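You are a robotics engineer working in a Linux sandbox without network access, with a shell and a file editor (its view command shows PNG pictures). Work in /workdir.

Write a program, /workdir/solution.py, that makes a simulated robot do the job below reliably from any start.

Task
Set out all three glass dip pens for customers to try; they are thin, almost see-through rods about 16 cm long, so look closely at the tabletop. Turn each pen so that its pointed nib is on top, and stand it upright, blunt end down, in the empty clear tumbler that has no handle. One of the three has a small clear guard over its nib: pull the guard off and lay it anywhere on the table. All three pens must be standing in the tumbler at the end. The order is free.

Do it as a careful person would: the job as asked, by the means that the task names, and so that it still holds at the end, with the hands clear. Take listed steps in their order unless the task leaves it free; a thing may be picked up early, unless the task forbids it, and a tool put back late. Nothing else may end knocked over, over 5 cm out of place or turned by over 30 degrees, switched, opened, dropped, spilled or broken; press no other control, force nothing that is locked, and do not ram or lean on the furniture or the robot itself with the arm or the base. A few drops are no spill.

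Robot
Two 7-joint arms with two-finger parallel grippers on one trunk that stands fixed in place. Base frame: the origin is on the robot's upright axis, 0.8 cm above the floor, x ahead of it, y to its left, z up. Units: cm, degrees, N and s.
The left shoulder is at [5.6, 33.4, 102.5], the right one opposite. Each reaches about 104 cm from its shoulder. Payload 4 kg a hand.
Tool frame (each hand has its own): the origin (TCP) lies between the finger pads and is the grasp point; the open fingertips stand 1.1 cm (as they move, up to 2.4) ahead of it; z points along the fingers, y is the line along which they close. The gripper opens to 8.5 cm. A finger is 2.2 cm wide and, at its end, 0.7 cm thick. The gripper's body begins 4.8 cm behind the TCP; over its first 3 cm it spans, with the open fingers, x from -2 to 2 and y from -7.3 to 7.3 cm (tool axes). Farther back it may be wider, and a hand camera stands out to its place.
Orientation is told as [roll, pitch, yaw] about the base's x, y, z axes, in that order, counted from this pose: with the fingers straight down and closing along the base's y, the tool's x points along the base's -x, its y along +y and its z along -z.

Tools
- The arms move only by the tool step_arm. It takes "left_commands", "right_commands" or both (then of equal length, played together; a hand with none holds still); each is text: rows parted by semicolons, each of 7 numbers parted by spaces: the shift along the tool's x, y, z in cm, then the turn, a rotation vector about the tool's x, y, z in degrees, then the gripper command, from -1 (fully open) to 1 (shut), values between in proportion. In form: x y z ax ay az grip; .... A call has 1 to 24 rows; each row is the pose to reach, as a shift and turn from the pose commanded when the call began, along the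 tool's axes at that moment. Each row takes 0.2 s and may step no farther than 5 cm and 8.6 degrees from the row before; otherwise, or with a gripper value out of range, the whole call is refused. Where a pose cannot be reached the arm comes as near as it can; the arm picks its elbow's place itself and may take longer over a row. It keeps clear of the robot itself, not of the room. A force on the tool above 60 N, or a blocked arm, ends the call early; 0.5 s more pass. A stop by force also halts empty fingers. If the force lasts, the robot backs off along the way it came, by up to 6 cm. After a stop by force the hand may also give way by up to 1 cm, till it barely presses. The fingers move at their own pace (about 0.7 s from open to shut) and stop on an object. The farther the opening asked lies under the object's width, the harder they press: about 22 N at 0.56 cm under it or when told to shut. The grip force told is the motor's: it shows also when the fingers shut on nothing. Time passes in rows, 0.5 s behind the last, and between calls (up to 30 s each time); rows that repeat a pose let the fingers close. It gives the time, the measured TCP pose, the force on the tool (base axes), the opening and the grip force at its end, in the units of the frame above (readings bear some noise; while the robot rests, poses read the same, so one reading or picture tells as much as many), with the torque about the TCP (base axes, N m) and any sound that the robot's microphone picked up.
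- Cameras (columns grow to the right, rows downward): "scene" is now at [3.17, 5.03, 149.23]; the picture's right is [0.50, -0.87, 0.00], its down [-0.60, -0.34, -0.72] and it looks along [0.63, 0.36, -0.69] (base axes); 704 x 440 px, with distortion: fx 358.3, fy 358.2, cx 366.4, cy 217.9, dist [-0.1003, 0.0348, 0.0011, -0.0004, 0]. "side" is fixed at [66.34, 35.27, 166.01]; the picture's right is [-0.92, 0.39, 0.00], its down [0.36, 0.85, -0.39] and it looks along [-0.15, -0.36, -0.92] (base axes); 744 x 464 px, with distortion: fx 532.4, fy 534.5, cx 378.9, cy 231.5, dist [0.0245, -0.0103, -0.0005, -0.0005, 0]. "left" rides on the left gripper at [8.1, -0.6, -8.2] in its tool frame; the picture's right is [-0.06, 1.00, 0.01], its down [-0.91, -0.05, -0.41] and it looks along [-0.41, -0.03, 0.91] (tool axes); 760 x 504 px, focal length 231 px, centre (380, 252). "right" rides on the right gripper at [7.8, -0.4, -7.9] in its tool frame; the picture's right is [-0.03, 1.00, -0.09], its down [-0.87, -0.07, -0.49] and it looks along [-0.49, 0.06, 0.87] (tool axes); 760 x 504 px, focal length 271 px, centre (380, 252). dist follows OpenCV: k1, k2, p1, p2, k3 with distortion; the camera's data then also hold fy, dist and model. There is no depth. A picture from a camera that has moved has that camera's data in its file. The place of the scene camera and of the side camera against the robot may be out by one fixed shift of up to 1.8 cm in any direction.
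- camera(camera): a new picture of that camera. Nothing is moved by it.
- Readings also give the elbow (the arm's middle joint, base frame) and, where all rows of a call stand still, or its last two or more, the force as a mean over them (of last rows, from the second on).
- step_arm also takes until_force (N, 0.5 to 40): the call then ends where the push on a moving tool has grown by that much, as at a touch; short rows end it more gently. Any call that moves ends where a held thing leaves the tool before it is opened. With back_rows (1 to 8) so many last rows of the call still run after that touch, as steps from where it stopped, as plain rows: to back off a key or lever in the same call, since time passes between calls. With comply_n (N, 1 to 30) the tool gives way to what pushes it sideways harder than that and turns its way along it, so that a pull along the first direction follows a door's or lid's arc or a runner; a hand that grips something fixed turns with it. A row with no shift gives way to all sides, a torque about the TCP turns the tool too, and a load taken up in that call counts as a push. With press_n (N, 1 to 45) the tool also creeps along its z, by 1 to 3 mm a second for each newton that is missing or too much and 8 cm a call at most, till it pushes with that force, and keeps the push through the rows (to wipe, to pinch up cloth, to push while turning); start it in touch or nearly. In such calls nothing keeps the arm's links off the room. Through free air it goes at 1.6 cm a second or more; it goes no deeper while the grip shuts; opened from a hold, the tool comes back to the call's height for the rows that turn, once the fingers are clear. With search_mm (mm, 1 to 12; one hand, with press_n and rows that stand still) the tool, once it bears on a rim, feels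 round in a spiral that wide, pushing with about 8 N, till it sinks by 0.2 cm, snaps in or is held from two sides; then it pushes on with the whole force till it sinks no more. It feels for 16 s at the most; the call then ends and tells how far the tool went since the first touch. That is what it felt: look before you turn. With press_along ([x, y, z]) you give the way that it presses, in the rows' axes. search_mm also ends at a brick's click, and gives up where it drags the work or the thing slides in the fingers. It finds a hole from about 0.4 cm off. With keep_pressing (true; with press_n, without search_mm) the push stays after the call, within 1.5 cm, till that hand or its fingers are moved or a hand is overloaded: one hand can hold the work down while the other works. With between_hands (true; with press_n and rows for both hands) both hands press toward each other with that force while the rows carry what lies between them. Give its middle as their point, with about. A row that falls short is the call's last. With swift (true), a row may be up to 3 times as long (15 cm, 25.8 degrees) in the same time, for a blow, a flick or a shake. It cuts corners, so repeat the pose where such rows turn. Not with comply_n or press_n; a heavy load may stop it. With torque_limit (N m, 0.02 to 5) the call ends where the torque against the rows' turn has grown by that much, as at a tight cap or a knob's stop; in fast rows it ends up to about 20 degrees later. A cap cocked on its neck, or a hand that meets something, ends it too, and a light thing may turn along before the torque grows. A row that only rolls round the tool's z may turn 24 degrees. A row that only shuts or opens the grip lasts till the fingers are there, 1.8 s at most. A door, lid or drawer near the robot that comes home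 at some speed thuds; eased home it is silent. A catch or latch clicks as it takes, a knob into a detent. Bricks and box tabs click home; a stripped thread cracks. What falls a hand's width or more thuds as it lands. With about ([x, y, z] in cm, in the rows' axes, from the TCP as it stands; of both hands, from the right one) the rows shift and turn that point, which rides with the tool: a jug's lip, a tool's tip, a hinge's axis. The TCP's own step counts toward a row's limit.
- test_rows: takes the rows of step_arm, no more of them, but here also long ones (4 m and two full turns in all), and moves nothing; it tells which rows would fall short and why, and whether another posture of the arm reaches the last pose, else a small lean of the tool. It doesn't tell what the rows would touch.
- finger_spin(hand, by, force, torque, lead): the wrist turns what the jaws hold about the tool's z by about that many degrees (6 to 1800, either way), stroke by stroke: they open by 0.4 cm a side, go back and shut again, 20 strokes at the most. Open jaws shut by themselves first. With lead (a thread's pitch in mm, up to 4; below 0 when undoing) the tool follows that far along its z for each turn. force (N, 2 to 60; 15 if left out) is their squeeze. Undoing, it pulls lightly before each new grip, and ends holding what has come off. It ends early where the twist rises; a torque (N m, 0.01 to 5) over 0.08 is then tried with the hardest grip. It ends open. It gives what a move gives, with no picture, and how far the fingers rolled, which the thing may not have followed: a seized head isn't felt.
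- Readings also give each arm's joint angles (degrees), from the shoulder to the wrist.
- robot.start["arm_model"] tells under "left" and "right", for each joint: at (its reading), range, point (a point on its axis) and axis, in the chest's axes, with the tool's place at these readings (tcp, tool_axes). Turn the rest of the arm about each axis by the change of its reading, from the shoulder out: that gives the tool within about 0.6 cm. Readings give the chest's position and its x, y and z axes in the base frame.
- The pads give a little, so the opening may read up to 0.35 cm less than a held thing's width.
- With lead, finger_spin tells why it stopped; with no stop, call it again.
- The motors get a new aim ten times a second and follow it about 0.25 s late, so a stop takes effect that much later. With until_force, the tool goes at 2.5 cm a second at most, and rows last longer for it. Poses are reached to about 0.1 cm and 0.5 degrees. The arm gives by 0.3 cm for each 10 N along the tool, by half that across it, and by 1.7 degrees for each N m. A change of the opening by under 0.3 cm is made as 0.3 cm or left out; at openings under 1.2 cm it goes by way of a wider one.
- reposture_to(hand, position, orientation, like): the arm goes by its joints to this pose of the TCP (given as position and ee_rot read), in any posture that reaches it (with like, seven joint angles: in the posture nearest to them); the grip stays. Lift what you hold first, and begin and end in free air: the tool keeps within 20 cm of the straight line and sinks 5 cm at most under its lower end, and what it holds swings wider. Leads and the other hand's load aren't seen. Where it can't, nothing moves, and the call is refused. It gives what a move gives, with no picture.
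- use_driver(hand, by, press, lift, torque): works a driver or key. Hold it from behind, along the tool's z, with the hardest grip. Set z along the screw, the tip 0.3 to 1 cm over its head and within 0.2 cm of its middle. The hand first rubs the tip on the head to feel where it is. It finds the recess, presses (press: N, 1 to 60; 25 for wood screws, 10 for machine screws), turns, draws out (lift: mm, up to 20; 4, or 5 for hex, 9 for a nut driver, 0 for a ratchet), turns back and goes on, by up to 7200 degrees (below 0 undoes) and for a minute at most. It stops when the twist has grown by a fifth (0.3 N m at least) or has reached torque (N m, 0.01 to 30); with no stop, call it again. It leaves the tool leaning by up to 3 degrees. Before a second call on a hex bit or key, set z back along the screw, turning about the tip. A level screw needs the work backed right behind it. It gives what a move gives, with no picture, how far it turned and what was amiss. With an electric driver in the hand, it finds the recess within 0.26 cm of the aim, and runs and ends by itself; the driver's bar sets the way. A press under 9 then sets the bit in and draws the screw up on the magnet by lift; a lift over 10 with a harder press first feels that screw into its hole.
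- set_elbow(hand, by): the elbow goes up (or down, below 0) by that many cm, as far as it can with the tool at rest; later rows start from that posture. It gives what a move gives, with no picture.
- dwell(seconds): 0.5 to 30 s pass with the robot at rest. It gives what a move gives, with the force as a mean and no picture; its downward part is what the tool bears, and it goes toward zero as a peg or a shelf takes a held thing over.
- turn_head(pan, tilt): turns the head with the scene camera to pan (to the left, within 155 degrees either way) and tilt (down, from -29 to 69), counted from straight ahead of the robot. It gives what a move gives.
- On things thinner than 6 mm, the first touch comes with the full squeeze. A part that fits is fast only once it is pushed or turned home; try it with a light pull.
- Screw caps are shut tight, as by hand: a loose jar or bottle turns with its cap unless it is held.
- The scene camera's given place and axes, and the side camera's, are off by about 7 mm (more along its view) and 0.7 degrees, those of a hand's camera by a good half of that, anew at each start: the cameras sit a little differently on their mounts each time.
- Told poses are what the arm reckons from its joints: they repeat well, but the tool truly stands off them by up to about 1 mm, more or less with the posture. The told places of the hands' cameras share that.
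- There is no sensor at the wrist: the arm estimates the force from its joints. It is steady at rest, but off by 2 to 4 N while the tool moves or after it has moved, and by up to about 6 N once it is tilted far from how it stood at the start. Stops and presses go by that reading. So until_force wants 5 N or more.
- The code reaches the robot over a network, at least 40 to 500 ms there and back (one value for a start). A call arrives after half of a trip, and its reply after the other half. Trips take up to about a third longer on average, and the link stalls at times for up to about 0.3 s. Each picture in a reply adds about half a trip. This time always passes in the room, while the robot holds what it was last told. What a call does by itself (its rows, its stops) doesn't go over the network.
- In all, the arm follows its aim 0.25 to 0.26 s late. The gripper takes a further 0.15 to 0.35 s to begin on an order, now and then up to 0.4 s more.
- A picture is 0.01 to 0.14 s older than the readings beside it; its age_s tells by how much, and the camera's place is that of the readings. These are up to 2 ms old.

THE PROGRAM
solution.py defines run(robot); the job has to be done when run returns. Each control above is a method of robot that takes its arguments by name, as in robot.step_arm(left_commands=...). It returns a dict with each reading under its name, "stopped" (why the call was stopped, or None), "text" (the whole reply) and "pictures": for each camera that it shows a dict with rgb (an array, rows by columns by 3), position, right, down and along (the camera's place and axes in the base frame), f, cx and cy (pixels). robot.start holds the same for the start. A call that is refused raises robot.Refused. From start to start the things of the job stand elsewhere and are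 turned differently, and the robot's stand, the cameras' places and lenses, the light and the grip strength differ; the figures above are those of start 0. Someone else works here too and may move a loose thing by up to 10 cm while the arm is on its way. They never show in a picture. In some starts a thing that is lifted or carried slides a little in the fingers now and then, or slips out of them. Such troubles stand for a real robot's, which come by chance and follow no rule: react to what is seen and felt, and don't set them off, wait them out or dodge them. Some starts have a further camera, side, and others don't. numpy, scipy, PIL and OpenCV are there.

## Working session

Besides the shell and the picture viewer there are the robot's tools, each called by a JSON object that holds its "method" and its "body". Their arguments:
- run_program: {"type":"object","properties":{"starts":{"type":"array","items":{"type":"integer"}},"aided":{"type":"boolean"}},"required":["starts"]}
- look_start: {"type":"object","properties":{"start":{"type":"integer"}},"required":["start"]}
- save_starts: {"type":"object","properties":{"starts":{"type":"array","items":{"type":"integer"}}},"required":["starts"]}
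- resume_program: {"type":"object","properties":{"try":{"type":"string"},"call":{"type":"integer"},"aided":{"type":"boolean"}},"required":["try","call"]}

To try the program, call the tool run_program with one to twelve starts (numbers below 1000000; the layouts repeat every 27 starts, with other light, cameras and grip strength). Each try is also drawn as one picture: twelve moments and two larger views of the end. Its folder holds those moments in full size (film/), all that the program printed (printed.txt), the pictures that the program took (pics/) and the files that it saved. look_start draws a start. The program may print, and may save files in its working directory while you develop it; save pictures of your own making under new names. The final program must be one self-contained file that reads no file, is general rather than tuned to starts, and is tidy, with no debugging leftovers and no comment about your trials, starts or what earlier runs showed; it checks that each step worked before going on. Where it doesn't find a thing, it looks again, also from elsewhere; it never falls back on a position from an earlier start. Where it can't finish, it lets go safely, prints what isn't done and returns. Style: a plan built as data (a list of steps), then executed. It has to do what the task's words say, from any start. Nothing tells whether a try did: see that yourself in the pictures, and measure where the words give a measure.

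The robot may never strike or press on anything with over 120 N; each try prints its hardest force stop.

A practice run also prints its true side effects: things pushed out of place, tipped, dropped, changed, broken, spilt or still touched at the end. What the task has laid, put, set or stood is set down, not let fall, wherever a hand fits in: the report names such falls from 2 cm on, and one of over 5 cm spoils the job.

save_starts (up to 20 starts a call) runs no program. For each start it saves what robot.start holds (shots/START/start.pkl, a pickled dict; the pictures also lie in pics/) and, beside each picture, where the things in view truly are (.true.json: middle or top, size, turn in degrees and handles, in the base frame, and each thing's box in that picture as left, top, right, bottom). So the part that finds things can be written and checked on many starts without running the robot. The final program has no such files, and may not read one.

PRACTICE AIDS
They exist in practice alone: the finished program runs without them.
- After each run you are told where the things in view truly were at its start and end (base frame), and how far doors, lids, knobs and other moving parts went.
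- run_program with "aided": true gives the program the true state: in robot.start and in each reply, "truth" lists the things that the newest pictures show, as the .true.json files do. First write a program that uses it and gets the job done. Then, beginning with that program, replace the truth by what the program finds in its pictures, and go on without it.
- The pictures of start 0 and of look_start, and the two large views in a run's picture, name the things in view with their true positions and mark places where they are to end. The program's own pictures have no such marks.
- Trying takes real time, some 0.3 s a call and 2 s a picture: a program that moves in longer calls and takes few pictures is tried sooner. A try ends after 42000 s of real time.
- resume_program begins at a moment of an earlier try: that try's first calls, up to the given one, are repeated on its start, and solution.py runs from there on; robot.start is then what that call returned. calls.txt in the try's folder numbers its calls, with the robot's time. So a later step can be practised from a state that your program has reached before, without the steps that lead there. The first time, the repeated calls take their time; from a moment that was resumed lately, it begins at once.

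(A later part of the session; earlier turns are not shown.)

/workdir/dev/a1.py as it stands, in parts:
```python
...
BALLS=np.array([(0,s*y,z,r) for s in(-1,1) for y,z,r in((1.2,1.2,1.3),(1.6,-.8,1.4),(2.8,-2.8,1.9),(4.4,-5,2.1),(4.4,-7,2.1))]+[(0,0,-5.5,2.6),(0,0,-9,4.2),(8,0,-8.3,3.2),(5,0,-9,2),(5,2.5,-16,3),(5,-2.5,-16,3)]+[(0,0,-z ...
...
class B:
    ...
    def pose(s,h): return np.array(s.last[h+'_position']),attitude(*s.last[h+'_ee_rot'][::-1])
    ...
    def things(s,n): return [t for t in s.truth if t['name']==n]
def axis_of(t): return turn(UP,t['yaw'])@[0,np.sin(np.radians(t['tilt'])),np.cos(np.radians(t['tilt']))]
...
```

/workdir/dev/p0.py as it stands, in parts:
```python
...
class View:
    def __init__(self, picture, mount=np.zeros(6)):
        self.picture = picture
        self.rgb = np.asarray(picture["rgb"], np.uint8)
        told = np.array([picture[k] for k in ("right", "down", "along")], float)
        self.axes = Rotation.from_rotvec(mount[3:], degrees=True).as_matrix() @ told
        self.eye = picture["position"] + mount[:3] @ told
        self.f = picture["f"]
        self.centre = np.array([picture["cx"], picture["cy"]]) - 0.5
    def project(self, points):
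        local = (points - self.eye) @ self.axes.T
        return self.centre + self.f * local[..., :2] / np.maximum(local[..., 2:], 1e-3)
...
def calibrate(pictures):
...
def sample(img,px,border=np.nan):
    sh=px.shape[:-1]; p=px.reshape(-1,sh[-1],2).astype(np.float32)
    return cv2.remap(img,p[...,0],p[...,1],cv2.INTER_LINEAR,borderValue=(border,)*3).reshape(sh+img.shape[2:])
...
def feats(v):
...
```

View /workdir/m.png

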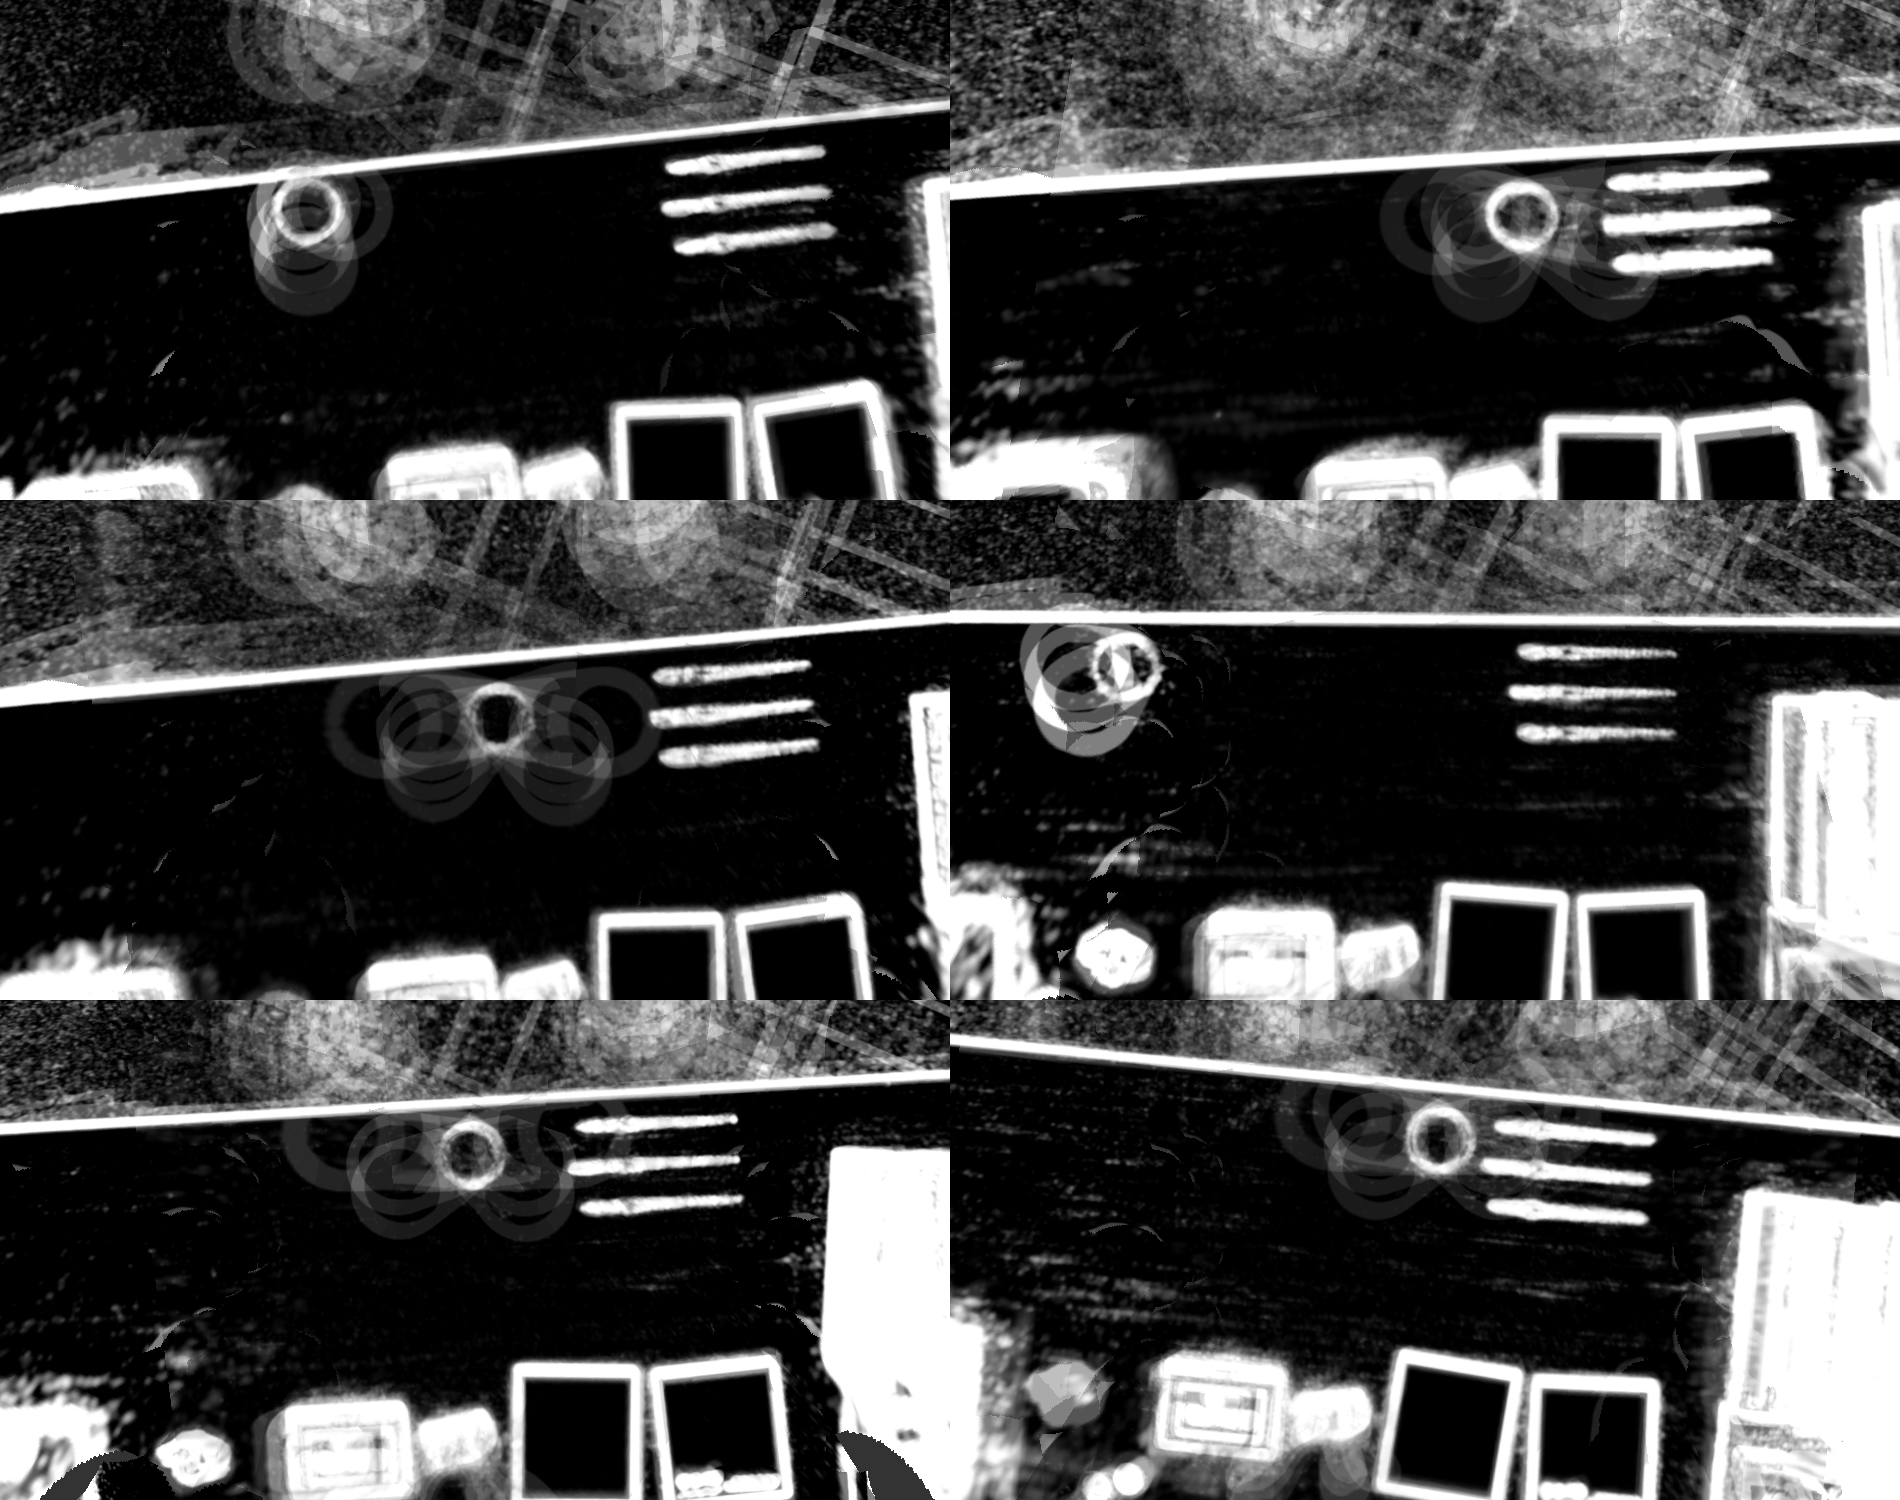

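```bash
cd /workdir/dev; cat > t2.py <<'E'
import pickle,glob,time
from p0 import *
from a1 import BALLS,attitude,axis_of
out=[];st=[]
for f in sorted(glob.glob('../runs/011_*/log.pkl')):
    L=pickle.load(open(f,'rb')); M={h:calibrate([e['pic'] for e in L if e['tag']=='survey' and e['cam']==h])[0] for h in('left','right')}
    e=[e for e in L if e['tag']=='near'][1]; v=feats(View(e['pic'],M['left'])); row=[]
    for t in sorted([t for t in e['truth'] if t['name']=='glass pen'],key=lambda t:t['centre'][0]):
        n=axis_of(t); w=np.cross([0,0,1],n); S,T=np.meshgrid(np.arange(-10,10,1/30),np.arange(-1.2,1.2,1/30))
        px=v.project(t['centre']+S[...,None]*n+T[...,None]*w)
        im=cv2.remap(v.rgb,*np.moveaxis(px.astype(np.float32),2,0),cv2.INTER_CUBIC)[...,::-1].copy(); d=np.dstack([sample(v.detail,px,0)*255]*3)
        for k in np.arange(-7.9,9,1): im[:5,int(round((k+10)*30))]=0
        row.append(np.vstack([im,d]))
    out.append(np.hstack(row))
    for e in [e for e in L if e['tag'] in('stood','back')][-3:]:
        v=View(e['pic'],M['right']); T=[t for t in e['truth'] if t['name']=='rinse glass'][0]['centre']; c=v.project(np.array(T)+[0,0,5])
        st.append(cv2.getRectSubPix(v.rgb,(300,260),tuple(c))[...,::-1])
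cv2.imwrite('../m.png',np.vstack(out+[np.hstack(st[i:i+6]) for i in(0,6,12)]))
E
python t2.py
```

```text
[ WARN:0@6.943] global loadsave.cpp:1063 imwrite_ Unsupported depth image for selected encoder is fallbacked to CV_8U.
```

View /workdir/m.png

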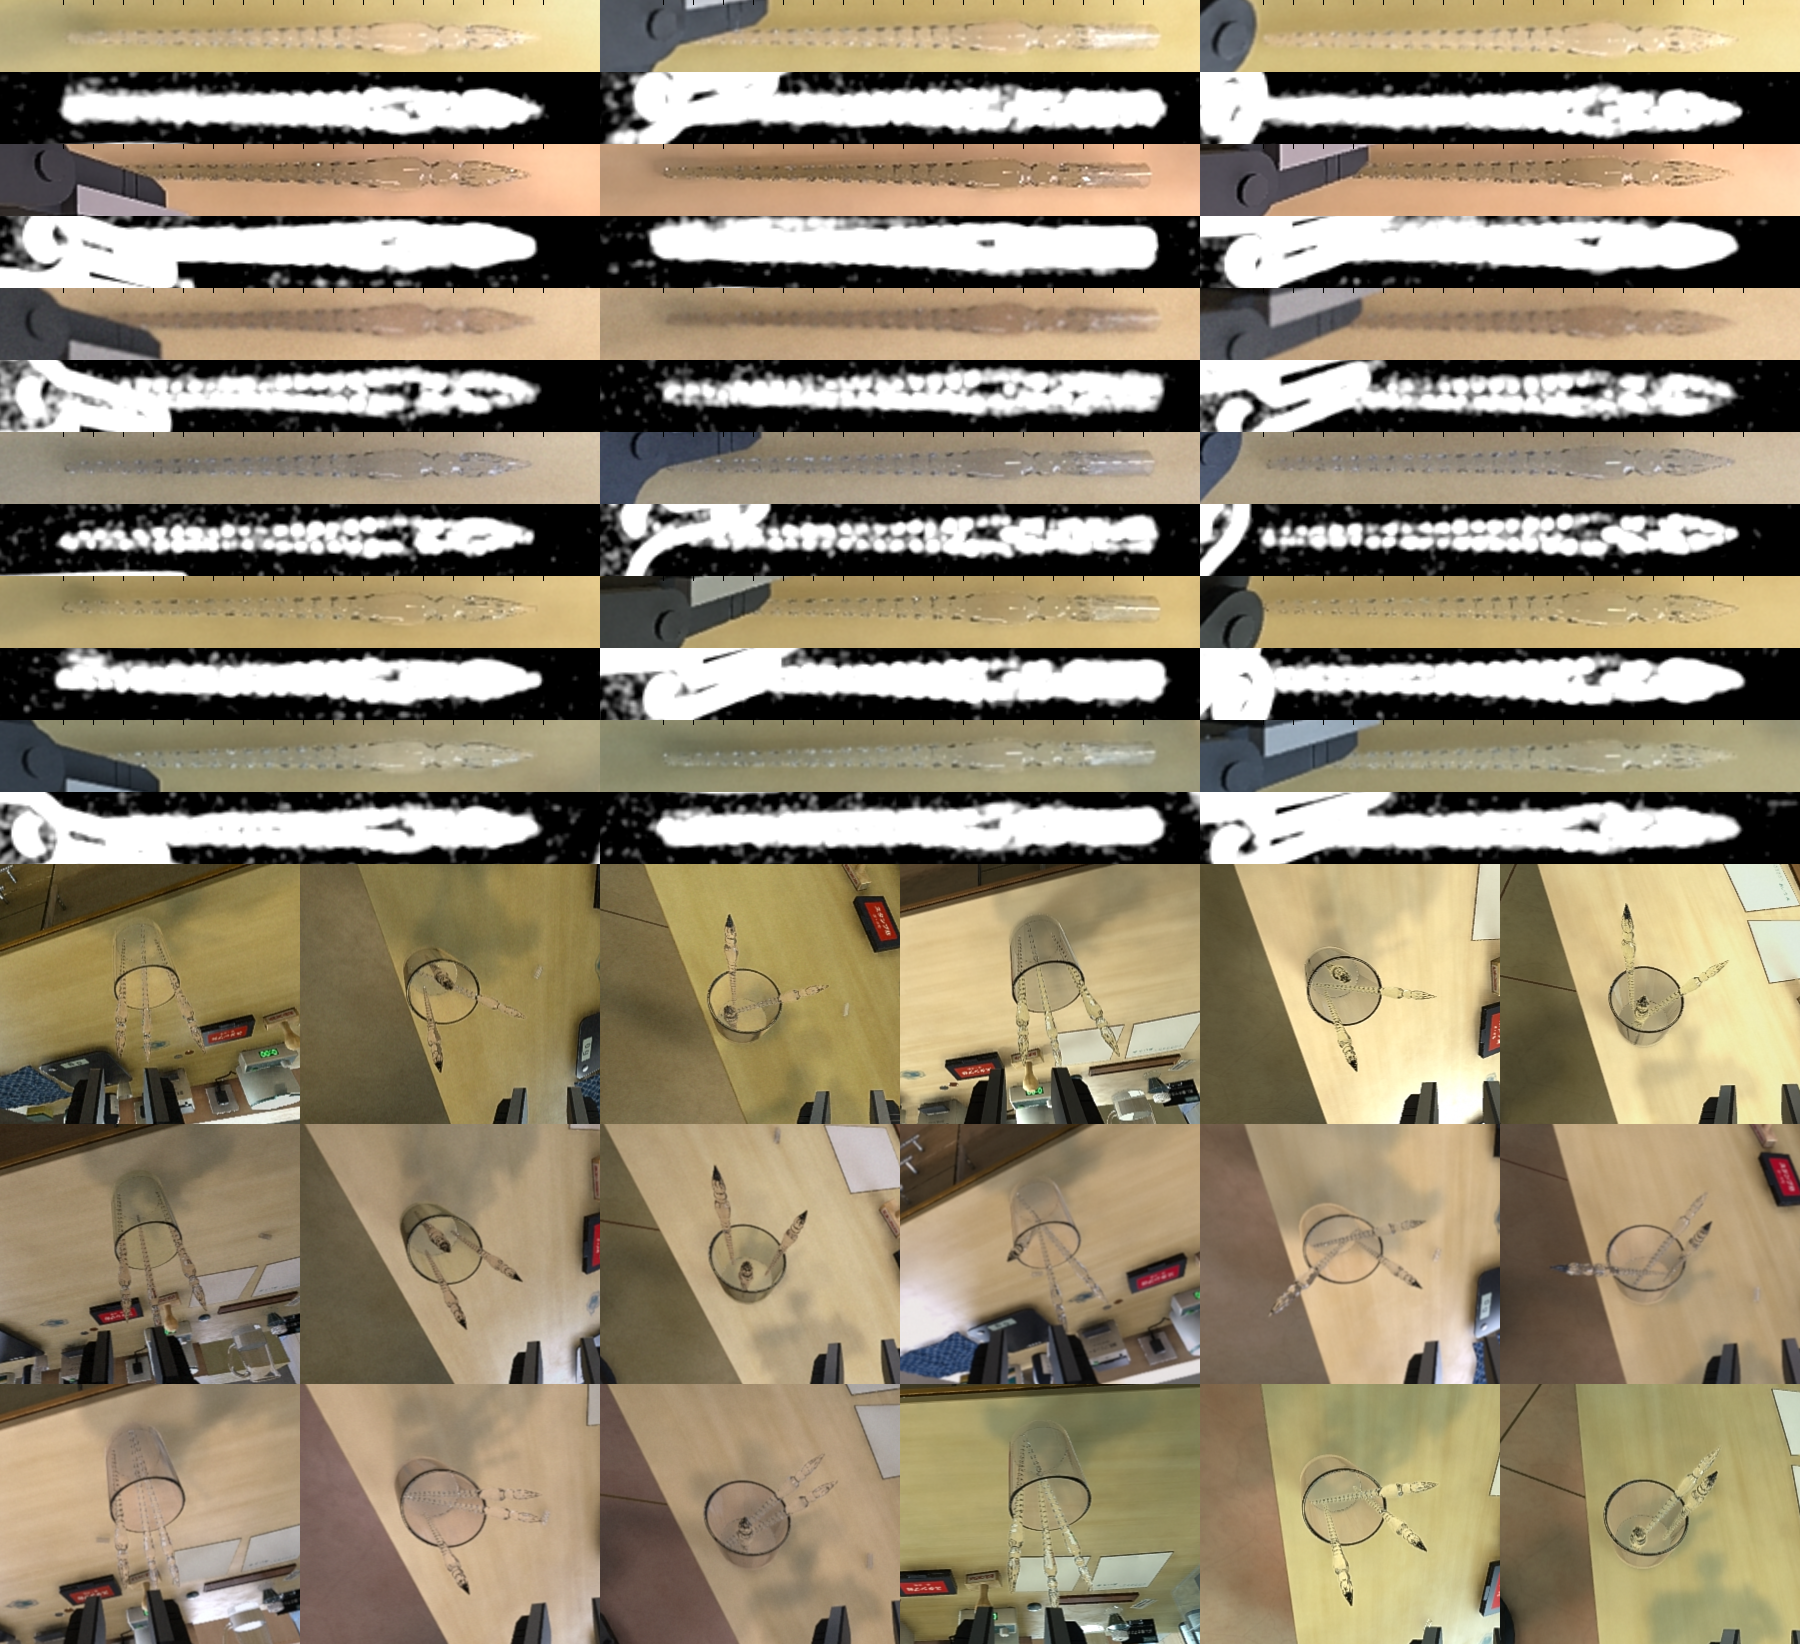

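```bash
cd /workdir/dev; cat > s1_geo.py <<'E'
"""Stand three glass dip pens, nib up, in the tumbler, and take the nib guard off.

The left hand picks a pen up and holds it out. The right hand pulls the guard off, if
there is one, and lays it down; then it takes the pen by its bulb and stands it in the
tumbler. All things are found with the hand cameras. Units: cm, degrees, N.
"""
import itertools
from dataclasses import dataclass, replace

import cv2
import numpy as np
from scipy import ndimage, optimize
from scipy.spatial.distance import cdist
from scipy.spatial.transform import Rotation

UP = np.array([0.0, 0.0, 1.0])

# The robot.
SIDE = {"left": 1, "right": -1}
OTHER = {"left": "right", "right": "left"}
FINGERS_DOWN = np.diag([-1.0, 1.0, -1.0])
SHOULDER = {hand: np.array([6.0, 33.0 * side, 102.5]) for hand, side in SIDE.items()}
UPPER_ARM, FOREARM, WRIST_TO_TCP = 42.1, 31.4, 31.0
REACH = UPPER_ARM + FOREARM - 1.3
FULL_OPENING = 8.5
PAD_TIP, PAD_HALF_WIDTH = 2.4, 1.1

# The things. Places on a pen are counted from its blunt end.
PEN_COUNT = 3
PEN_LENGTH, GUARDED_LENGTH, BULB = 15.8, 16.4, 11.3
SHAFT_OUTLINE = [(0, 0.17), (9, 0.42), (11.1, 0.55), (12.2, 0.4), (13.7, 0.45)]
OUTLINE = {False: np.array(SHAFT_OUTLINE + [(14.5, 0.35), (PEN_LENGTH, 0.0)]),
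           True: np.array(SHAFT_OUTLINE + [(GUARDED_LENGTH, 0.42)])}
LYING_BUTT_HEIGHT, LYING_SLOPE = 0.17, 0.033
RIM_RADIUS, RIM_HEIGHT, TUMBLER_DEPTH = 3.35, 8.5, 7.3


# ---------------------------------------------------------------- geometry

def unit(vector):
    return vector / np.linalg.norm(vector, axis=-1, keepdims=True)


def turn(axis, degrees):
    return Rotation.from_rotvec(np.multiply(axis, degrees), degrees=True).as_matrix()


def heading(degrees):
    """The level unit vector (or vectors) at this bearing."""
    angle = np.radians(degrees)
    return np.stack([np.cos(angle), np.sin(angle), 0 * angle], -1)


def bearing(vector):
    return np.degrees(np.arctan2(vector[1], vector[0]))


def attitude(yaw, tilt=0.0, roll=0.0):
    """Tool axes; with tilt above 0 the fingers point toward the camera's side."""
    return Rotation.from_euler("xyz", [roll, tilt, yaw], degrees=True).as_matrix() @ FINGERS_DOWN


@dataclass(eq=False)
class Pose:
    place: np.ndarray
    axes: np.ndarray

    @classmethod
    def putting(cls, tool_point, place, axes):
        """The pose with these axes that puts a point of the tool at a place."""
        return cls(place - axes @ tool_point, axes)

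    def carry(self, points):
        return self.place + points @ self.axes.T

    def inverse(self):
        return Pose(-self.place @ self.axes, self.axes.T)

    def shifted(self, shift):
        return Pose(self.place + shift, self.axes)


@dataclass(eq=False)
class Pen:
    butt: np.ndarray
    axis: np.ndarray
    guarded: bool = False
    match: float = 0.0

    def at(self, along):
        return self.butt + np.multiply.outer(along, self.axis)

    def carried(self, pose):
        return replace(self, butt=pose.carry(self.butt), axis=pose.axes @ self.axis)

    def balls(self):
        outline = OUTLINE[self.guarded]
        along = np.linspace(0, outline[-1, 0], 28)
        return np.column_stack([self.at(along), np.interp(along, *outline.T).clip(0.25)])


def lying_pen(middle, yaw, table_height):
    axis = unit(heading(yaw) + UP * LYING_SLOPE)
    butt = middle[:2] - axis[:2] * PEN_LENGTH / 2
    return Pen(np.append(butt, table_height + LYING_BUTT_HEIGHT), axis)


def gripper_balls(opening):
    """Balls (x, y, z, radius) in the tool frame that cover the fingers and their links."""
    h = opening / 2
    quarter = [(0.55, h + 0.35, 1.8, 0.75), (0.55, h + 0.5, 0.5, 0.85), (0, h + 0.8, -1.0, 1.4),
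               (0.9, h + 1.0, -2.8, 1.3), (0, h + 2.4, -3.0, 1.6), (0, 0.8 * h + 3.4, -4.6, 1.7),
               (0, 0.5 * h + 4.4, -6.4, 1.7), (0, 5.0, -8.3, 1.7), (0, 0.5 * h + 1.3, -5.2, 2.2),
               (0, 2.0, -8.0, 2.8)]
    return np.array(sorted({(x * i, y * j, z, r) for x, y, z, r in quarter
                            for i in (-1, 1) for j in (-1, 1)}))


def hand_balls(opening):
    """The gripper with its camera and the wrist."""
    cameras = [(8.3, 0, -9.2, 2.9), (5, 0, -10, 2.0), (5, 2.5, -16.5, 3.0), (5, -2.5, -16.5, 3.0)]
    wrist = [(0, 0, -z, 4.6) for z in (12.5, 16, 20, 24)] + [(0, 0, -30, 6.5)]
    return np.vstack([gripper_balls(opening), cameras, wrist])


def placed(balls, pose):
    return np.column_stack([pose.carry(balls[:, :3]), balls[:, 3]])


def gap_between(balls, others):
    return np.min(cdist(balls[:, :3], others[:, :3]) - balls[:, 3:] - others[:, 3])


def climb(score, start, steps):
    """Pattern search for a maximum; score rates many rows of parameters at once."""
    best = np.array(start, float)
    moves = np.array(list(itertools.product((0, -1, 1), repeat=len(best)))) * np.array(steps)
    for scale in (1, 0.5, 0.25, 0.125):
        for _ in range(15):
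            choice = np.argmax(score(best + moves * scale))
            best = best + moves[choice] * scale
            if choice == 0:
                break
    return best


E
cat > s2_see.py <<'E'
# ---------------------------------------------------------------- seeing

CELL = 0.2
MAP_CORNER = np.array([42.0, -62.0])
MAP = np.stack(np.meshgrid(np.arange(300), np.arange(600), indexing="ij"), -1) * CELL + MAP_CORNER
GOOD_RIM, GOOD_PEN = 0.3, 0.15


def blur(image, sigma):
    return cv2.GaussianBlur(image, (0, 0), sigma)


def mean_of_seen(values, axis=0, least=1):
    """The mean without the hidden (NaN) values; fewer than `least` seen ones count less."""
    return np.nansum(values, axis) / np.maximum(np.isfinite(values).sum(axis), least)


class Camera:
    """A picture's camera, corrected by a shift and a turn on its mount."""

    def __init__(self, picture, mount):
        told = np.array([picture[name] for name in ("right", "down", "along")], float)
        self.axes = turn(mount[3:], 1) @ told
        self.eye = picture["position"] + mount[:3] @ told
        self.focal = picture["f"]
        self.centre = np.array([picture["cx"], picture["cy"]]) - 0.5

    def project(self, points):
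        local = (points - self.eye) @ self.axes.T
        return self.centre + self.focal * local[..., :2] / np.maximum(local[..., 2:], 0.5)

    def rays(self, pixels):
        return unit((pixels - self.centre) / self.focal @ self.axes[:2] + self.axes[2])


def ray_misses(first, second, first_pixels, second_pixels):
    """By how many pixels the rays through matched points miss each other."""
    base = second.eye - first.eye
    rays = second.rays(second_pixels)
    normal, other_normal = np.cross(base, first.rays(first_pixels)), np.cross(base, rays)
    spread = np.sqrt(np.sum(normal ** 2 + other_normal ** 2, 1)) + 1e-9
    return first.focal * np.sum(normal * rays, 1) / spread


def calibrate(pictures):
    """The correction of a hand camera's mount that makes its pictures agree."""
    mount = np.zeros(6)
    sift = cv2.SIFT_create(1500, contrastThreshold=0.02, enable_precise_upscale=True)
    features = [sift.detectAndCompute(np.uint8(np.mean(p["rgb"], 2)), None) for p in pictures]
    usable = [i for i, (points, _) in enumerate(features) if len(points) > 10]
    pairs = []
    for i, j in itertools.combinations(usable, 2):
        rivals = cv2.BFMatcher().knnMatch(features[i][1], features[j][1], k=2)
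        matches = [best for best, second in rivals if best.distance < 0.75 * second.distance]
        here = np.reshape([features[i][0][m.queryIdx].pt for m in matches], (-1, 2))
        there = np.reshape([features[j][0][m.trainIdx].pt for m in matches], (-1, 2))
        miss = ray_misses(Camera(pictures[i], mount), Camera(pictures[j], mount), here, there)
        keep = (abs(miss) < 12) & (np.linalg.norm(here - there, axis=1) > 8)
        pairs.append((i, j, here[keep], there[keep]))

    def misses(trial):
        cameras = [Camera(picture, trial) for picture in pictures]
        return np.concatenate([ray_misses(cameras[i], cameras[j], here, there)
                               for i, j, here, there in pairs] + [0.7 * trial])

    for tolerance in (3, 1, 0.4):
        mount = optimize.least_squares(misses, mount, loss="cauchy", f_scale=tolerance).x
    return mount


class View(Camera):
    """A picture as two maps from 0 to 1, with NaN where something is in the way.

    `sparkle` is fine detail above the picture's grain, which glass has and the table
    has not; `lines` marks thin dark lines such as the tumbler's rim.
    """

    def __init__(self, picture, mount, balls_in_the_way):
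        super().__init__(picture, mount)
        rgb = np.asarray(picture["rgb"], np.float32)
        grey = np.log(rgb.mean(2) + 20)
        smooth = blur(grey, 0.7)
        energy = np.sqrt(blur((smooth - blur(grey, 1.5)) ** 2, 1.2)) + 1e-5
        unclipped = rgb.max(2) <= max(249, np.percentile(rgb.max(2), 30))
        lit = unclipped & (grey >= np.median(grey[unclipped]))
        grain = max(np.percentile(energy[lit], 40), 0.0015)
        self.sparkle = np.clip(np.log(energy / (1.5 * grain)) / 1.1, 0, 1)
        dark = cv2.morphologyEx(smooth, cv2.MORPH_BLACKHAT, np.ones((9, 9), np.uint8))
        self.lines = np.clip((dark - 0.03) / 0.2, 0, 1)
        self.hide_balls(balls_in_the_way)

    def sample(self, image, points):
        pixels = self.project(points).astype(np.float32)
        grid = pixels.reshape(len(points), -1, 2)
        values = cv2.remap(image, grid, None, cv2.INTER_LINEAR, borderValue=np.nan)
        return values.reshape(points.shape[:-1])

    def hide(self, outlines):
        """Blank out what lies within each of these convex sets of points."""
        mask = np.zeros(self.sparkle.shape, np.uint8)
        for points in outlines:
            cv2.fillConvexPoly(mask, cv2.convexHull(np.int32(self.project(points).round())), 1)
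        self.sparkle = np.where(mask, np.float32("nan"), self.sparkle)
        self.lines = np.where(mask, np.float32("nan"), self.lines)

    def hide_balls(self, balls, margin=0.25):
        ahead = balls[(balls[:, :3] - self.eye) @ self.axes[2] > 0.8 * balls[:, 3]]
        sphere = np.vstack([heading(np.arange(0, 360, 30)) * np.cos(a) + UP * np.sin(a)
                            for a in np.linspace(-1.3, 1.3, 7)])
        self.hide(ball[:3] + sphere * (ball[3] + margin) for ball in ahead)


def map_points(height, stride=1):
    cells = MAP[::stride, ::stride]
    return np.dstack([cells, np.full(cells.shape[:2], height)])


def find_table_height(views):
    """The height of the level plane on which the views' detail coincides best."""
    crisp = [v.sparkle - blur(np.nan_to_num(v.sparkle), 8) for v in views]

    def agreement(height):
        layers = np.nan_to_num([v.sample(c, map_points(height, 3)) for v, c in zip(views, crisp)])
        return np.sum(layers.sum(0) ** 2 - (layers ** 2).sum(0))

    rough = max(np.arange(70, 92, 0.8), key=agreement)
    return max(rough + np.arange(-0.7, 0.8, 0.1), key=agreement) - 0.1


def rim_match(views, rims):
    """How well rims (rows of x, y, z, radius) lie on thin dark lines, from 0 to 1."""
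    around = heading(np.arange(0, 360, 5))
    radii = rims[:, 3, None, None, None] + np.array([0, -0.55, 0.55])[:, None, None]
    points = rims[:, None, None, :3] + radii * around
    values = np.concatenate([view.sample(view.lines, points) for view in views], -1)
    return mean_of_seen(values[:, 0] - values[:, 1:].mean(1), 1, least=0.7 * len(around))


def find_rim(views, height):
    """The middle of the tumbler's rim, which is at about this height, or None."""
    layers = [view.sample(view.lines, map_points(height)) for view in views]
    lines = mean_of_seen(layers, least=len(views) / 3)
    off_ring = np.hypot(*np.mgrid[-24:25, -24:25]) * CELL - RIM_RADIUS
    narrow, wide = (np.exp(-0.5 * (off_ring / sigma) ** 2) for sigma in (0.15, 0.45))
    rings = cv2.filter2D(lines, -1, narrow / narrow.sum() - wide / wide.sum())
    steps = [0.15, 0.15, 0.15, 0.05] if len(views) > 1 else [0.15, 0.15, 0, 0.05]
    rims = np.array([climb(lambda rows: rim_match(views, rows), [*MAP[cell], height, RIM_RADIUS], steps)
                     for cell in peaks(rings, 3)])
    matches = rim_match(views, rims) * (abs(rims[:, 3] / RIM_RADIUS - 1) < 0.12)
    return rims[np.argmax(matches), :3] if matches.max() > GOOD_RIM else None


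def peaks(scores, count):
    """The map cells of the highest local maxima."""
    tops = np.where(scores == ndimage.maximum_filter(scores, 9), scores, -np.inf)
    return [np.unravel_index(i, scores.shape) for i in np.argsort(-tops, axis=None)[:count]]


def outline_score(views, butts, axes, guarded, spacing=0.2):
    """For many pen poses: the evidence that sparkle fills just the pen's outline, and the
    most that it could be, given what is hidden."""
    outline = OUTLINE[guarded]
    evidence = most = 0
    for view in views:
        sight = butts + axes * PEN_LENGTH / 2 - view.eye
        sideways = np.cross(axes, unit(sight))
        squareness = np.linalg.norm(sideways, axis=1) + 1e-6
        halo = 1.5 * np.linalg.norm(sight.mean(0)) / view.focal
        edges = np.linspace(-halo, outline[-1, 0] + halo, round(PEN_LENGTH / spacing))
        along = (edges[1:] + edges[:-1]) / 2
        radius = np.interp(along, *outline.T)[:, None] + halo
        across = np.hstack([radius * np.linspace(-0.8, 0.8, 5), (radius + 0.3) * [-1, 1]])
        points = (butts[:, None, None] + along[:, None, None] * axes[:, None, None]
                  + across[..., None] * (sideways / squareness[:, None])[:, None, None])
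        values = view.sample(view.sparkle, points)
        gain = values[..., :5].mean(2) - 0.4 - 0.5 * np.nan_to_num(values[..., 5:]).mean(2)
        area = 2 * radius[:, 0] * np.diff(edges) * squareness[:, None]
        evidence = evidence + np.nansum(gain * area, 1)
        most = most + 0.6 * np.sum(np.isfinite(gain) * area, 1)
    return evidence, most


def fit_pen(views, pen, freedoms, starts=None, stiffness=0.0):
    """Move a pen onto its picture. Each freedom is a pair of shifts, of butt and tip.

    Returns the evidence and the pen, whose match runs from -0.7 (bare table) to 1.
    """
    freedoms = np.array(freedoms)

    def poses(rows):
        butts = pen.butt + rows @ freedoms[:, 0]
        return butts, unit(pen.at(PEN_LENGTH) + rows @ freedoms[:, 1] - butts)

    def score(rows):
        return outline_score(views, *poses(rows), pen.guarded)[0] - np.sum(stiffness * rows ** 2, 1)

    starts = np.zeros((1, len(freedoms))) if starts is None else np.array(starts, float)
    butts, axes = poses(climb(score, starts[np.argmax(score(starts))], 0.24)[None])
    evidence, most = outline_score(views, butts, axes, pen.guarded)
    return evidence[0], Pen(butts[0], axes[0], pen.guarded, evidence[0] / max(most[0], 1.5))


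def fit_lying_pen(views, middle, yaw, table_height):
    """The pen that lies about there: either way round, with or without the guard."""
    fits = []
    for way, guarded in itertools.product((0, 180), (False, True)):
        pen = replace(lying_pen(middle, yaw + way, table_height), guarded=guarded)
        ahead, aside = heading(yaw), heading(yaw + 90)
        starts = itertools.product(np.arange(-2, 2.1, 0.5), (-0.4, 0, 0.4), (-0.4, 0, 0.4))
        fits.append(fit_pen(views, pen, [(ahead, ahead), (aside, 0 * UP), (0 * UP, aside)], list(starts)))
    return max(fits, key=lambda fit: fit[0])[1]


def fit_held_pen(views, pen, grip_at, closing_axis):
    """Where a held pen is now: it may have slid or swung between the pads."""
    normal = unit(np.cross(pen.axis, closing_axis))
    butt_share, tip_share = -grip_at / 10, (PEN_LENGTH - grip_at) / 10
    freedoms = [(pen.axis, pen.axis), (normal * butt_share, normal * tip_share), (normal, normal),
                (closing_axis * butt_share, closing_axis * tip_share)]
    starts = itertools.product(np.arange(-3, 3.1, 0.3), np.arange(-4.2, 4.3, 0.3), [0], [0])
    return fit_pen(views, pen, freedoms, list(starts), np.array([0.02, 0.05, 2.0, 0.5]))


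def find_standing_pens(views, rim):
    """The pens that have their foot in the tumbler and lean on its rim."""
    views = [copy(view) for view in views]
    ring = rim + heading(np.arange(0, 360, 4)) * RIM_RADIUS
    for view in views:
        view.hide_balls(np.column_stack([ring, np.full(len(ring), 0.2)]))
    feet = np.vstack([heading(np.arange(0, 360, step)) * radius
                      for radius, step in ((2.7, 15), (1.8, 24), (0.8, 60))])
    rests = heading(np.arange(0, 360, 5)) * (RIM_RADIUS - 0.65)
    butts = np.repeat(rim + feet - UP * TUMBLER_DEPTH, len(rests), 0)
    axes = unit(np.tile(rim + rests, (len(feet), 1)) - butts)
    freedoms = [pair for way in np.eye(3)[:2] for pair in ((way, 0 * way), (0 * way, way))]
    pens = []
    while len(pens) < PEN_COUNT:
        best = np.argmax(outline_score(views, butts, axes, False, spacing=0.6)[0])
        evidence, pen = fit_pen(views, Pen(butts[best], axes[best]), freedoms)
        if pen.match < GOOD_PEN or evidence < 0.6 * len(views):
            break
        pens.append(pen)
        for view in views:
            view.hide_balls(pen.balls())
    return pens


class Table:
    """The table top as the views show it: its front edge, its bare part and the pens on it."""

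    def __init__(self, views, height, rim, standing):
        views = [copy(view) for view in views]
        ring = rim + heading(np.arange(0, 360, 15)) * (RIM_RADIUS + 0.7)
        for view in views:
            view.hide([np.vstack([ring, ring - UP * RIM_HEIGHT])])
            for pen in standing:
                view.hide_balls(pen.balls(), 0.5)
        layers = np.array([view.sample(view.sparkle, map_points(height + 0.3)) for view in views])
        sparkle = mean_of_seen(layers)
        self.inward = self.distance_from_edge(sparkle)
        known = np.isfinite(layers).any(0) | (np.linalg.norm(MAP - rim[:2], axis=2) < 12)
        patches, _ = ndimage.label(known & (self.inward > 0) & (blur(sparkle, 1) < 0.5))
        bare = patches == 1 + np.argmax(np.bincount(patches.ravel(), minlength=2)[1:])
        self.pens = self.find_pens(views, height, sparkle, bare)
        for pen in self.pens:
            distances = cdist(MAP.reshape(-1, 2), pen.balls()[:, :2])
            bare |= distances.min(1).reshape(bare.shape) < 1.5
        heaps, _ = ndimage.label(~bare & (self.inward > 1.5))
        clutter = (heaps > 0) & (np.bincount(heaps.ravel())[heaps] * CELL ** 2 > 25)
        self.room = ndimage.distance_transform_edt(~ndimage.binary_opening(heaps > 0, iterations=2)) * CELL
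        self.off_clutter = (ndimage.distance_transform_edt(~clutter)
                            - ndimage.distance_transform_edt(clutter)) * CELL

    @staticmethod
    def distance_from_edge(sparkle):
        """Each cell's distance behind the front edge, the longest line with bare top behind it."""
        lines = []
        for yaw in np.arange(-20, 20.1, 0.5):
            depth = MAP @ heading(yaw)[:2]
            bins = np.int32(depth / CELL).ravel()
            profile = np.bincount(bins, sparkle.ravel()) / np.maximum(np.bincount(bins), 400)
            drop = profile[:-8] - profile[8:]
            lines.append((drop.max(), yaw, (np.argmax(drop) + 0.5) * CELL))
        _, yaw, offset = max(lines)
        return MAP @ heading(yaw)[:2] - offset

    @staticmethod
    def find_pens(views, height, sparkle, bare):
        """Pen-long streaks of sparkle with bare table on both sides."""
        offsets = np.stack(np.mgrid[-42:43, -42:43], -1) * CELL
        yaws = np.arange(0, 180, 3)
        streaks = []
        for yaw in yaws:
            along, across = offsets @ heading(yaw)[:2], offsets @ heading(yaw + 90)[:2]

            def band(image, aside):
                kernel = (abs(along) < PEN_LENGTH / 2) * np.exp(-0.5 * ((across - aside) / 0.2) ** 2)
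                return cv2.filter2D(np.float32(image), -1, kernel / kernel.sum())

            clear = np.minimum(band(bare, -1.8), band(bare, 1.8)) > 0.4
            streaks.append(clear * (band(sparkle, 0) - (band(sparkle, -1.3) + band(sparkle, 1.3)) / 2))
        strength, direction = np.max(streaks, 0), yaws[np.argmax(streaks, 0)]
        pens = []
        for _ in range(2 * PEN_COUNT):
            cell = np.unravel_index(np.argmax(strength), strength.shape)
            if strength[cell] < 0.25:
                break
            pen = fit_lying_pen(views, MAP[cell], direction[cell], height)
            trace = np.vstack([pen.balls()[:, :2], MAP[cell]])
            strength[cdist(MAP.reshape(-1, 2), trace).min(1).reshape(bare.shape) < 1.0] = 0
            if pen.match > 0:
                pens.append(pen)
                for view in views:
                    view.hide_balls(pen.balls())
        return pens

    @staticmethod
    def read(values, points):
        """A map's values under these points."""
        cells = np.int32(np.round((points[..., :2] - MAP_CORNER) / CELL))
        cells = np.clip(cells, 0, np.array(values.shape) - 1)
        return values[cells[..., 0], cells[..., 1]]


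E
sed -i 's/^from dataclasses/from copy import copy\nfrom dataclasses/' s1_geo.py
cat > ev.py <<'E'
import pickle,glob,time,sys,os
D=os.path.dirname(os.path.abspath(__file__))
exec(open(D+'/s1_geo.py').read()+open(D+'/s2_see.py').read())
np.set_printoptions(suppress=True,linewidth=200,precision=2,legacy='1.25')
def axis_of(t): return turn(UP,t['yaw'])@[0,np.sin(np.radians(t['tilt'])),np.cos(np.radians(t['tilt']))]
def pose_of(e,h): return Pose(np.array(e['read'][h+'_position']),attitude(*e['read'][h+'_ee_rot'][::-1]))
def view_of(e,M):
    h=e['cam'];o=OTHER[h]
    v=View(e['pic'],M[h],np.vstack([placed(gripper_balls(e['read'][h+'_grip_width']),pose_of(e,h)),placed(hand_balls(e['read'][o+'_grip_width']),pose_of(e,o))])); v.rgb=e['pic']['rgb']; return v
def load(f):
    L=pickle.load(open(f,'rb')); return L,{h:calibrate([e['pic'] for e in L if e['cam']==h][:5]) for h in SIDE}
def T(e,n): return [t for t in e['truth'] if t['name']==n]
def perr(p,truth):
    c=p.at(7.9); t=min(truth,key=lambda t:np.linalg.norm(t['centre']-c)); a=axis_of(t)
    return '%s a%.1f m%.2f%s'%(c-t['centre'],np.degrees(np.arccos(np.clip(a@p.axis,-1,1))),p.match,' G' if p.guarded else '')
E
cat > t3.py <<'E'
from ev import *
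for f in sorted(glob.glob('../runs/011_*/log.pkl')):
    L,M=load(f); E=[e for e in L if e['tag']=='survey']; V=[view_of(e,M) for e in E]
    g=[t for e in E for t in T(e,'rinse glass')][0]; zt=g['foot_top_z'][0]
    t0=time.time(); z=find_table_height(V); rim=find_rim(V,z+8.5); t1=time.time(); tb=Table(V,z,rim,[])
    print(f[8:18],'dz %.2f'%(z-zt),'rim',rim-[*g['centre'][:2],zt+8.5],[perr(p,[t for e in E for t in T(e,'glass pen')]) for p in tb.pens],'%.1f %.1f'%(t1-t0,time.time()-t1))
    E=[e for e in L if e['tag']=='stood']
    for i in (0,2,4):
        V=[view_of(e,M) for e in E[i:i+2]]; t0=time.time(); rim=find_rim(V,z+8.5); P=find_standing_pens(V,rim)
        print('   ',rim-[*T(E[i],'rinse glass')[0]['centre'][:2],zt+8.5],rim_match(V,np.array([[*rim,3.35]])),[perr(p,T(E[i],'glass pen')+T(E[i+1],'glass pen')) for p in P],'%.1f'%(time.time()-t0))
E
python t3.py
```

```text
011_start2 dz -0.30 rim [-0.09 -0.02 -0.11] ['[-0.08  0.03 -0.27] a0.2 m0.72 G', '[-0.13  0.7  -0.27] a0.7 m0.69 G', '[-0.04  0.69 -0.27] a0.1 m0.61 G', '[17.1  -4.99 -0.27] a5.6 m0.72 G'] 0.6 8.4
    [-0.04 -0.06 -0.24] [0.9] ['[-0.07 -0.04 -0.22] a1.2 m0.66'] 0.3
    [-0.06 -0.04 -0.24] [0.87] ['[ 0.03 -0.03 -0.16] a1.3 m0.60', '[ 0.15  0.47 -0.44] a17.8 m0.70'] 0.4
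    [-0.04 -0.06 -0.26] [0.86] ['[-0.02 -0.05 -0.2 ] a1.4 m0.54', '[-0.09 -0.64 -1.59] a36.0 m0.49', '[ 0.1  -0.3  -0.56] a20.3 m0.61'] 0.4
011_start3 dz -0.10 rim [-0.14  0.06 -0.21] ['[-0.21  0.98 -0.07] a1.0 m0.71 G', '[-0.02  0.29 -0.07] a0.8 m0.62 G', '[-0.02  0.93 -0.07] a0.6 m0.65 G', '[16.45 -5.91 -0.07] a5.1 m0.71 G'] 0.6 6.9
    [ 0.04 -0.08 -0.08] [0.93] ['[ 0.06 -0.08 -0.04] a0.3 m0.75', '[-5.23  0.87 -0.86] a31.3 m0.31'] 0.4
    [ 0.04 -0.08 -0.12] [0.91] ['[ 0.06 -0.08 -0.08] a11.5 m0.81', '[ 0.23  0.12 -0.1 ] a1.9 m0.70'] 0.4
    [ 0.04 -0.12 -0.14] [0.92] ['[ 0.18 -0.03 -0.06] a8.3 m0.63', '[ 0.21 -0.72 -1.35] a34.4 m0.55', '[-0.02  0.71 -1.48] a33.1 m0.57'] 0.4
011_start4 dz 0.10 rim [-0.06  0.21  0.19] ['[0.06 0.11 0.13] a0.5 m0.66 G', '[0.04 0.93 0.13] a0.1 m0.58 G', '[-0.01  1.01  0.13] a0.9 m0.50 G', '[ 23.41 -13.44   0.13] a93.3 m0.43', '[23.93 21.01  0.13] a93.5 m0.18', '[16.85 -5.    0.13] a5.2 m0.58 G'] 0.6 7.3
    [-0.14  0.3  -0.16] [0.73] ['[-0.14  0.32 -0.22] a1.0 m0.70'] 0.3
    [-0.12  0.28 -0.16] [0.69] ['[-0.09  0.33 -0.22] a0.9 m0.68', '[-0.02  0.28 -0.17] a5.2 m0.81'] 0.5
    [-0.14  0.28 -0.18] [0.66] ['[-0.11  0.33 -0.24] a1.1 m0.67', '[-0.01 -0.53 -1.59] a35.1 m0.47', '[-0.11  0.24 -0.76] a21.9 m0.78'] 0.4
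011_start5 dz -0.10 rim [-0.02  0.02 -0.12] ['[ 0.01 -0.01 -0.07] a0.6 m0.53 G', '[ 0.01  0.71 -0.07] a0.6 m0.42 G', '[-0.02 -0.44 -0.07] a0.8 m0.46', '[16.2  -6.44 -0.07] a5.5 m0.70 G', '[22.51 10.49 -0.07] a87.0 m0.43', '[ 29.02 -11.58  -0.07] a5.4 m0.33'] 0.6 7.1
    [ 0.07  0.04 -0.21] [0.94] ['[-0.07  0.12 -0.27] a1.1 m0.71'] 0.3
    [ 0.08  0.06 -0.16] [0.92] ['[-0.04  0.2  -0.22] a1.6 m0.68', '[ 0.1   0.37 -0.29] a12.5 m0.83'] 0.4
    [-0.04  0.01 -0.12] [0.88] ['[ 0.06  0.13 -0.06] a47.4 m0.65', '[-0.09  0.12 -0.21] a2.5 m0.75', '[ 0.07 -0.01 -0.11] a70.8 m0.70'] 0.4
011_start6 dz -0.00 rim [-0.09 -0.06 -0.04] ['[-0.05  0.65  0.03] a0.2 m0.72 G', '[-0.03  0.04  0.03] a0.1 m0.83', '[-0.01 -0.17  0.03] a0.2 m0.77 G', '[24.35 18.94  0.03] a90.6 m0.59 G', '[21.75 11.92  0.03] a86.6 m0.56', '[16.6  -5.86  0.03] a5.4 m0.73 G'] 0.5 6.5
    [ 0.   -0.02 -0.13] [0.95] ['[ 0.16 -0.03 -0.06] a5.6 m0.58'] 0.3
    [-0.02 -0.02 -0.13] [0.92] ['[ 0.1   0.07 -0.11] a3.3 m0.48', '[ 0.16  0.13 -0.02] a61.9 m0.62'] 0.5
    [-0.02 -0.02 -0.19] [0.92] ['[ 0.28 -0.03 -0.05] a3.3 m0.49', '[ 0.22  0.1  -0.08] a61.9 m0.59', '[ 0.09  0.14 -1.15] a28.2 m0.54'] 0.5
011_start7 dz -0.00 rim [-0.08  0.16 -0.04] ['[0.02 0.92 0.03] a0.3 m0.70 G', '[0.01 1.03 0.03] a0.2 m0.76 G', '[-0.08  0.19  0.03] a0.5 m0.78 G', '[15.68 -7.67  0.03] a5.9 m0.72 G', '[ 27.94 -14.22   0.03] a6.4 m0.40', '[23.41  8.65  0.03] a87.5 m0.56'] 0.6 7.2
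    [-0.13  0.11 -0.08] [0.93] ['[-0.05 -0.01 -0.11] a0.7 m0.79', '[-5.14  2.56 -0.87] a25.9 m0.58', '[ 0.87  2.19 -0.5 ] a22.7 m0.61'] 0.5
    [-0.13  0.08 -0.09] [0.91] ['[ 0.03  0.03 -0.13] a30.9 m0.67', '[-0.08 -0.14 -0.16] a2.6 m0.84', '[ 0.81 -0.82 -0.13] a25.3 m0.63'] 0.5
    [-0.1   0.08 -0.09] [0.9] ['[ 0.06  0.15 -0.05] a27.7 m0.63', '[-0.14 -0.16 -0.16] a1.3 m0.84', '[-0.05  0.19 -0.97] a28.0 m0.71'] 0.5
```

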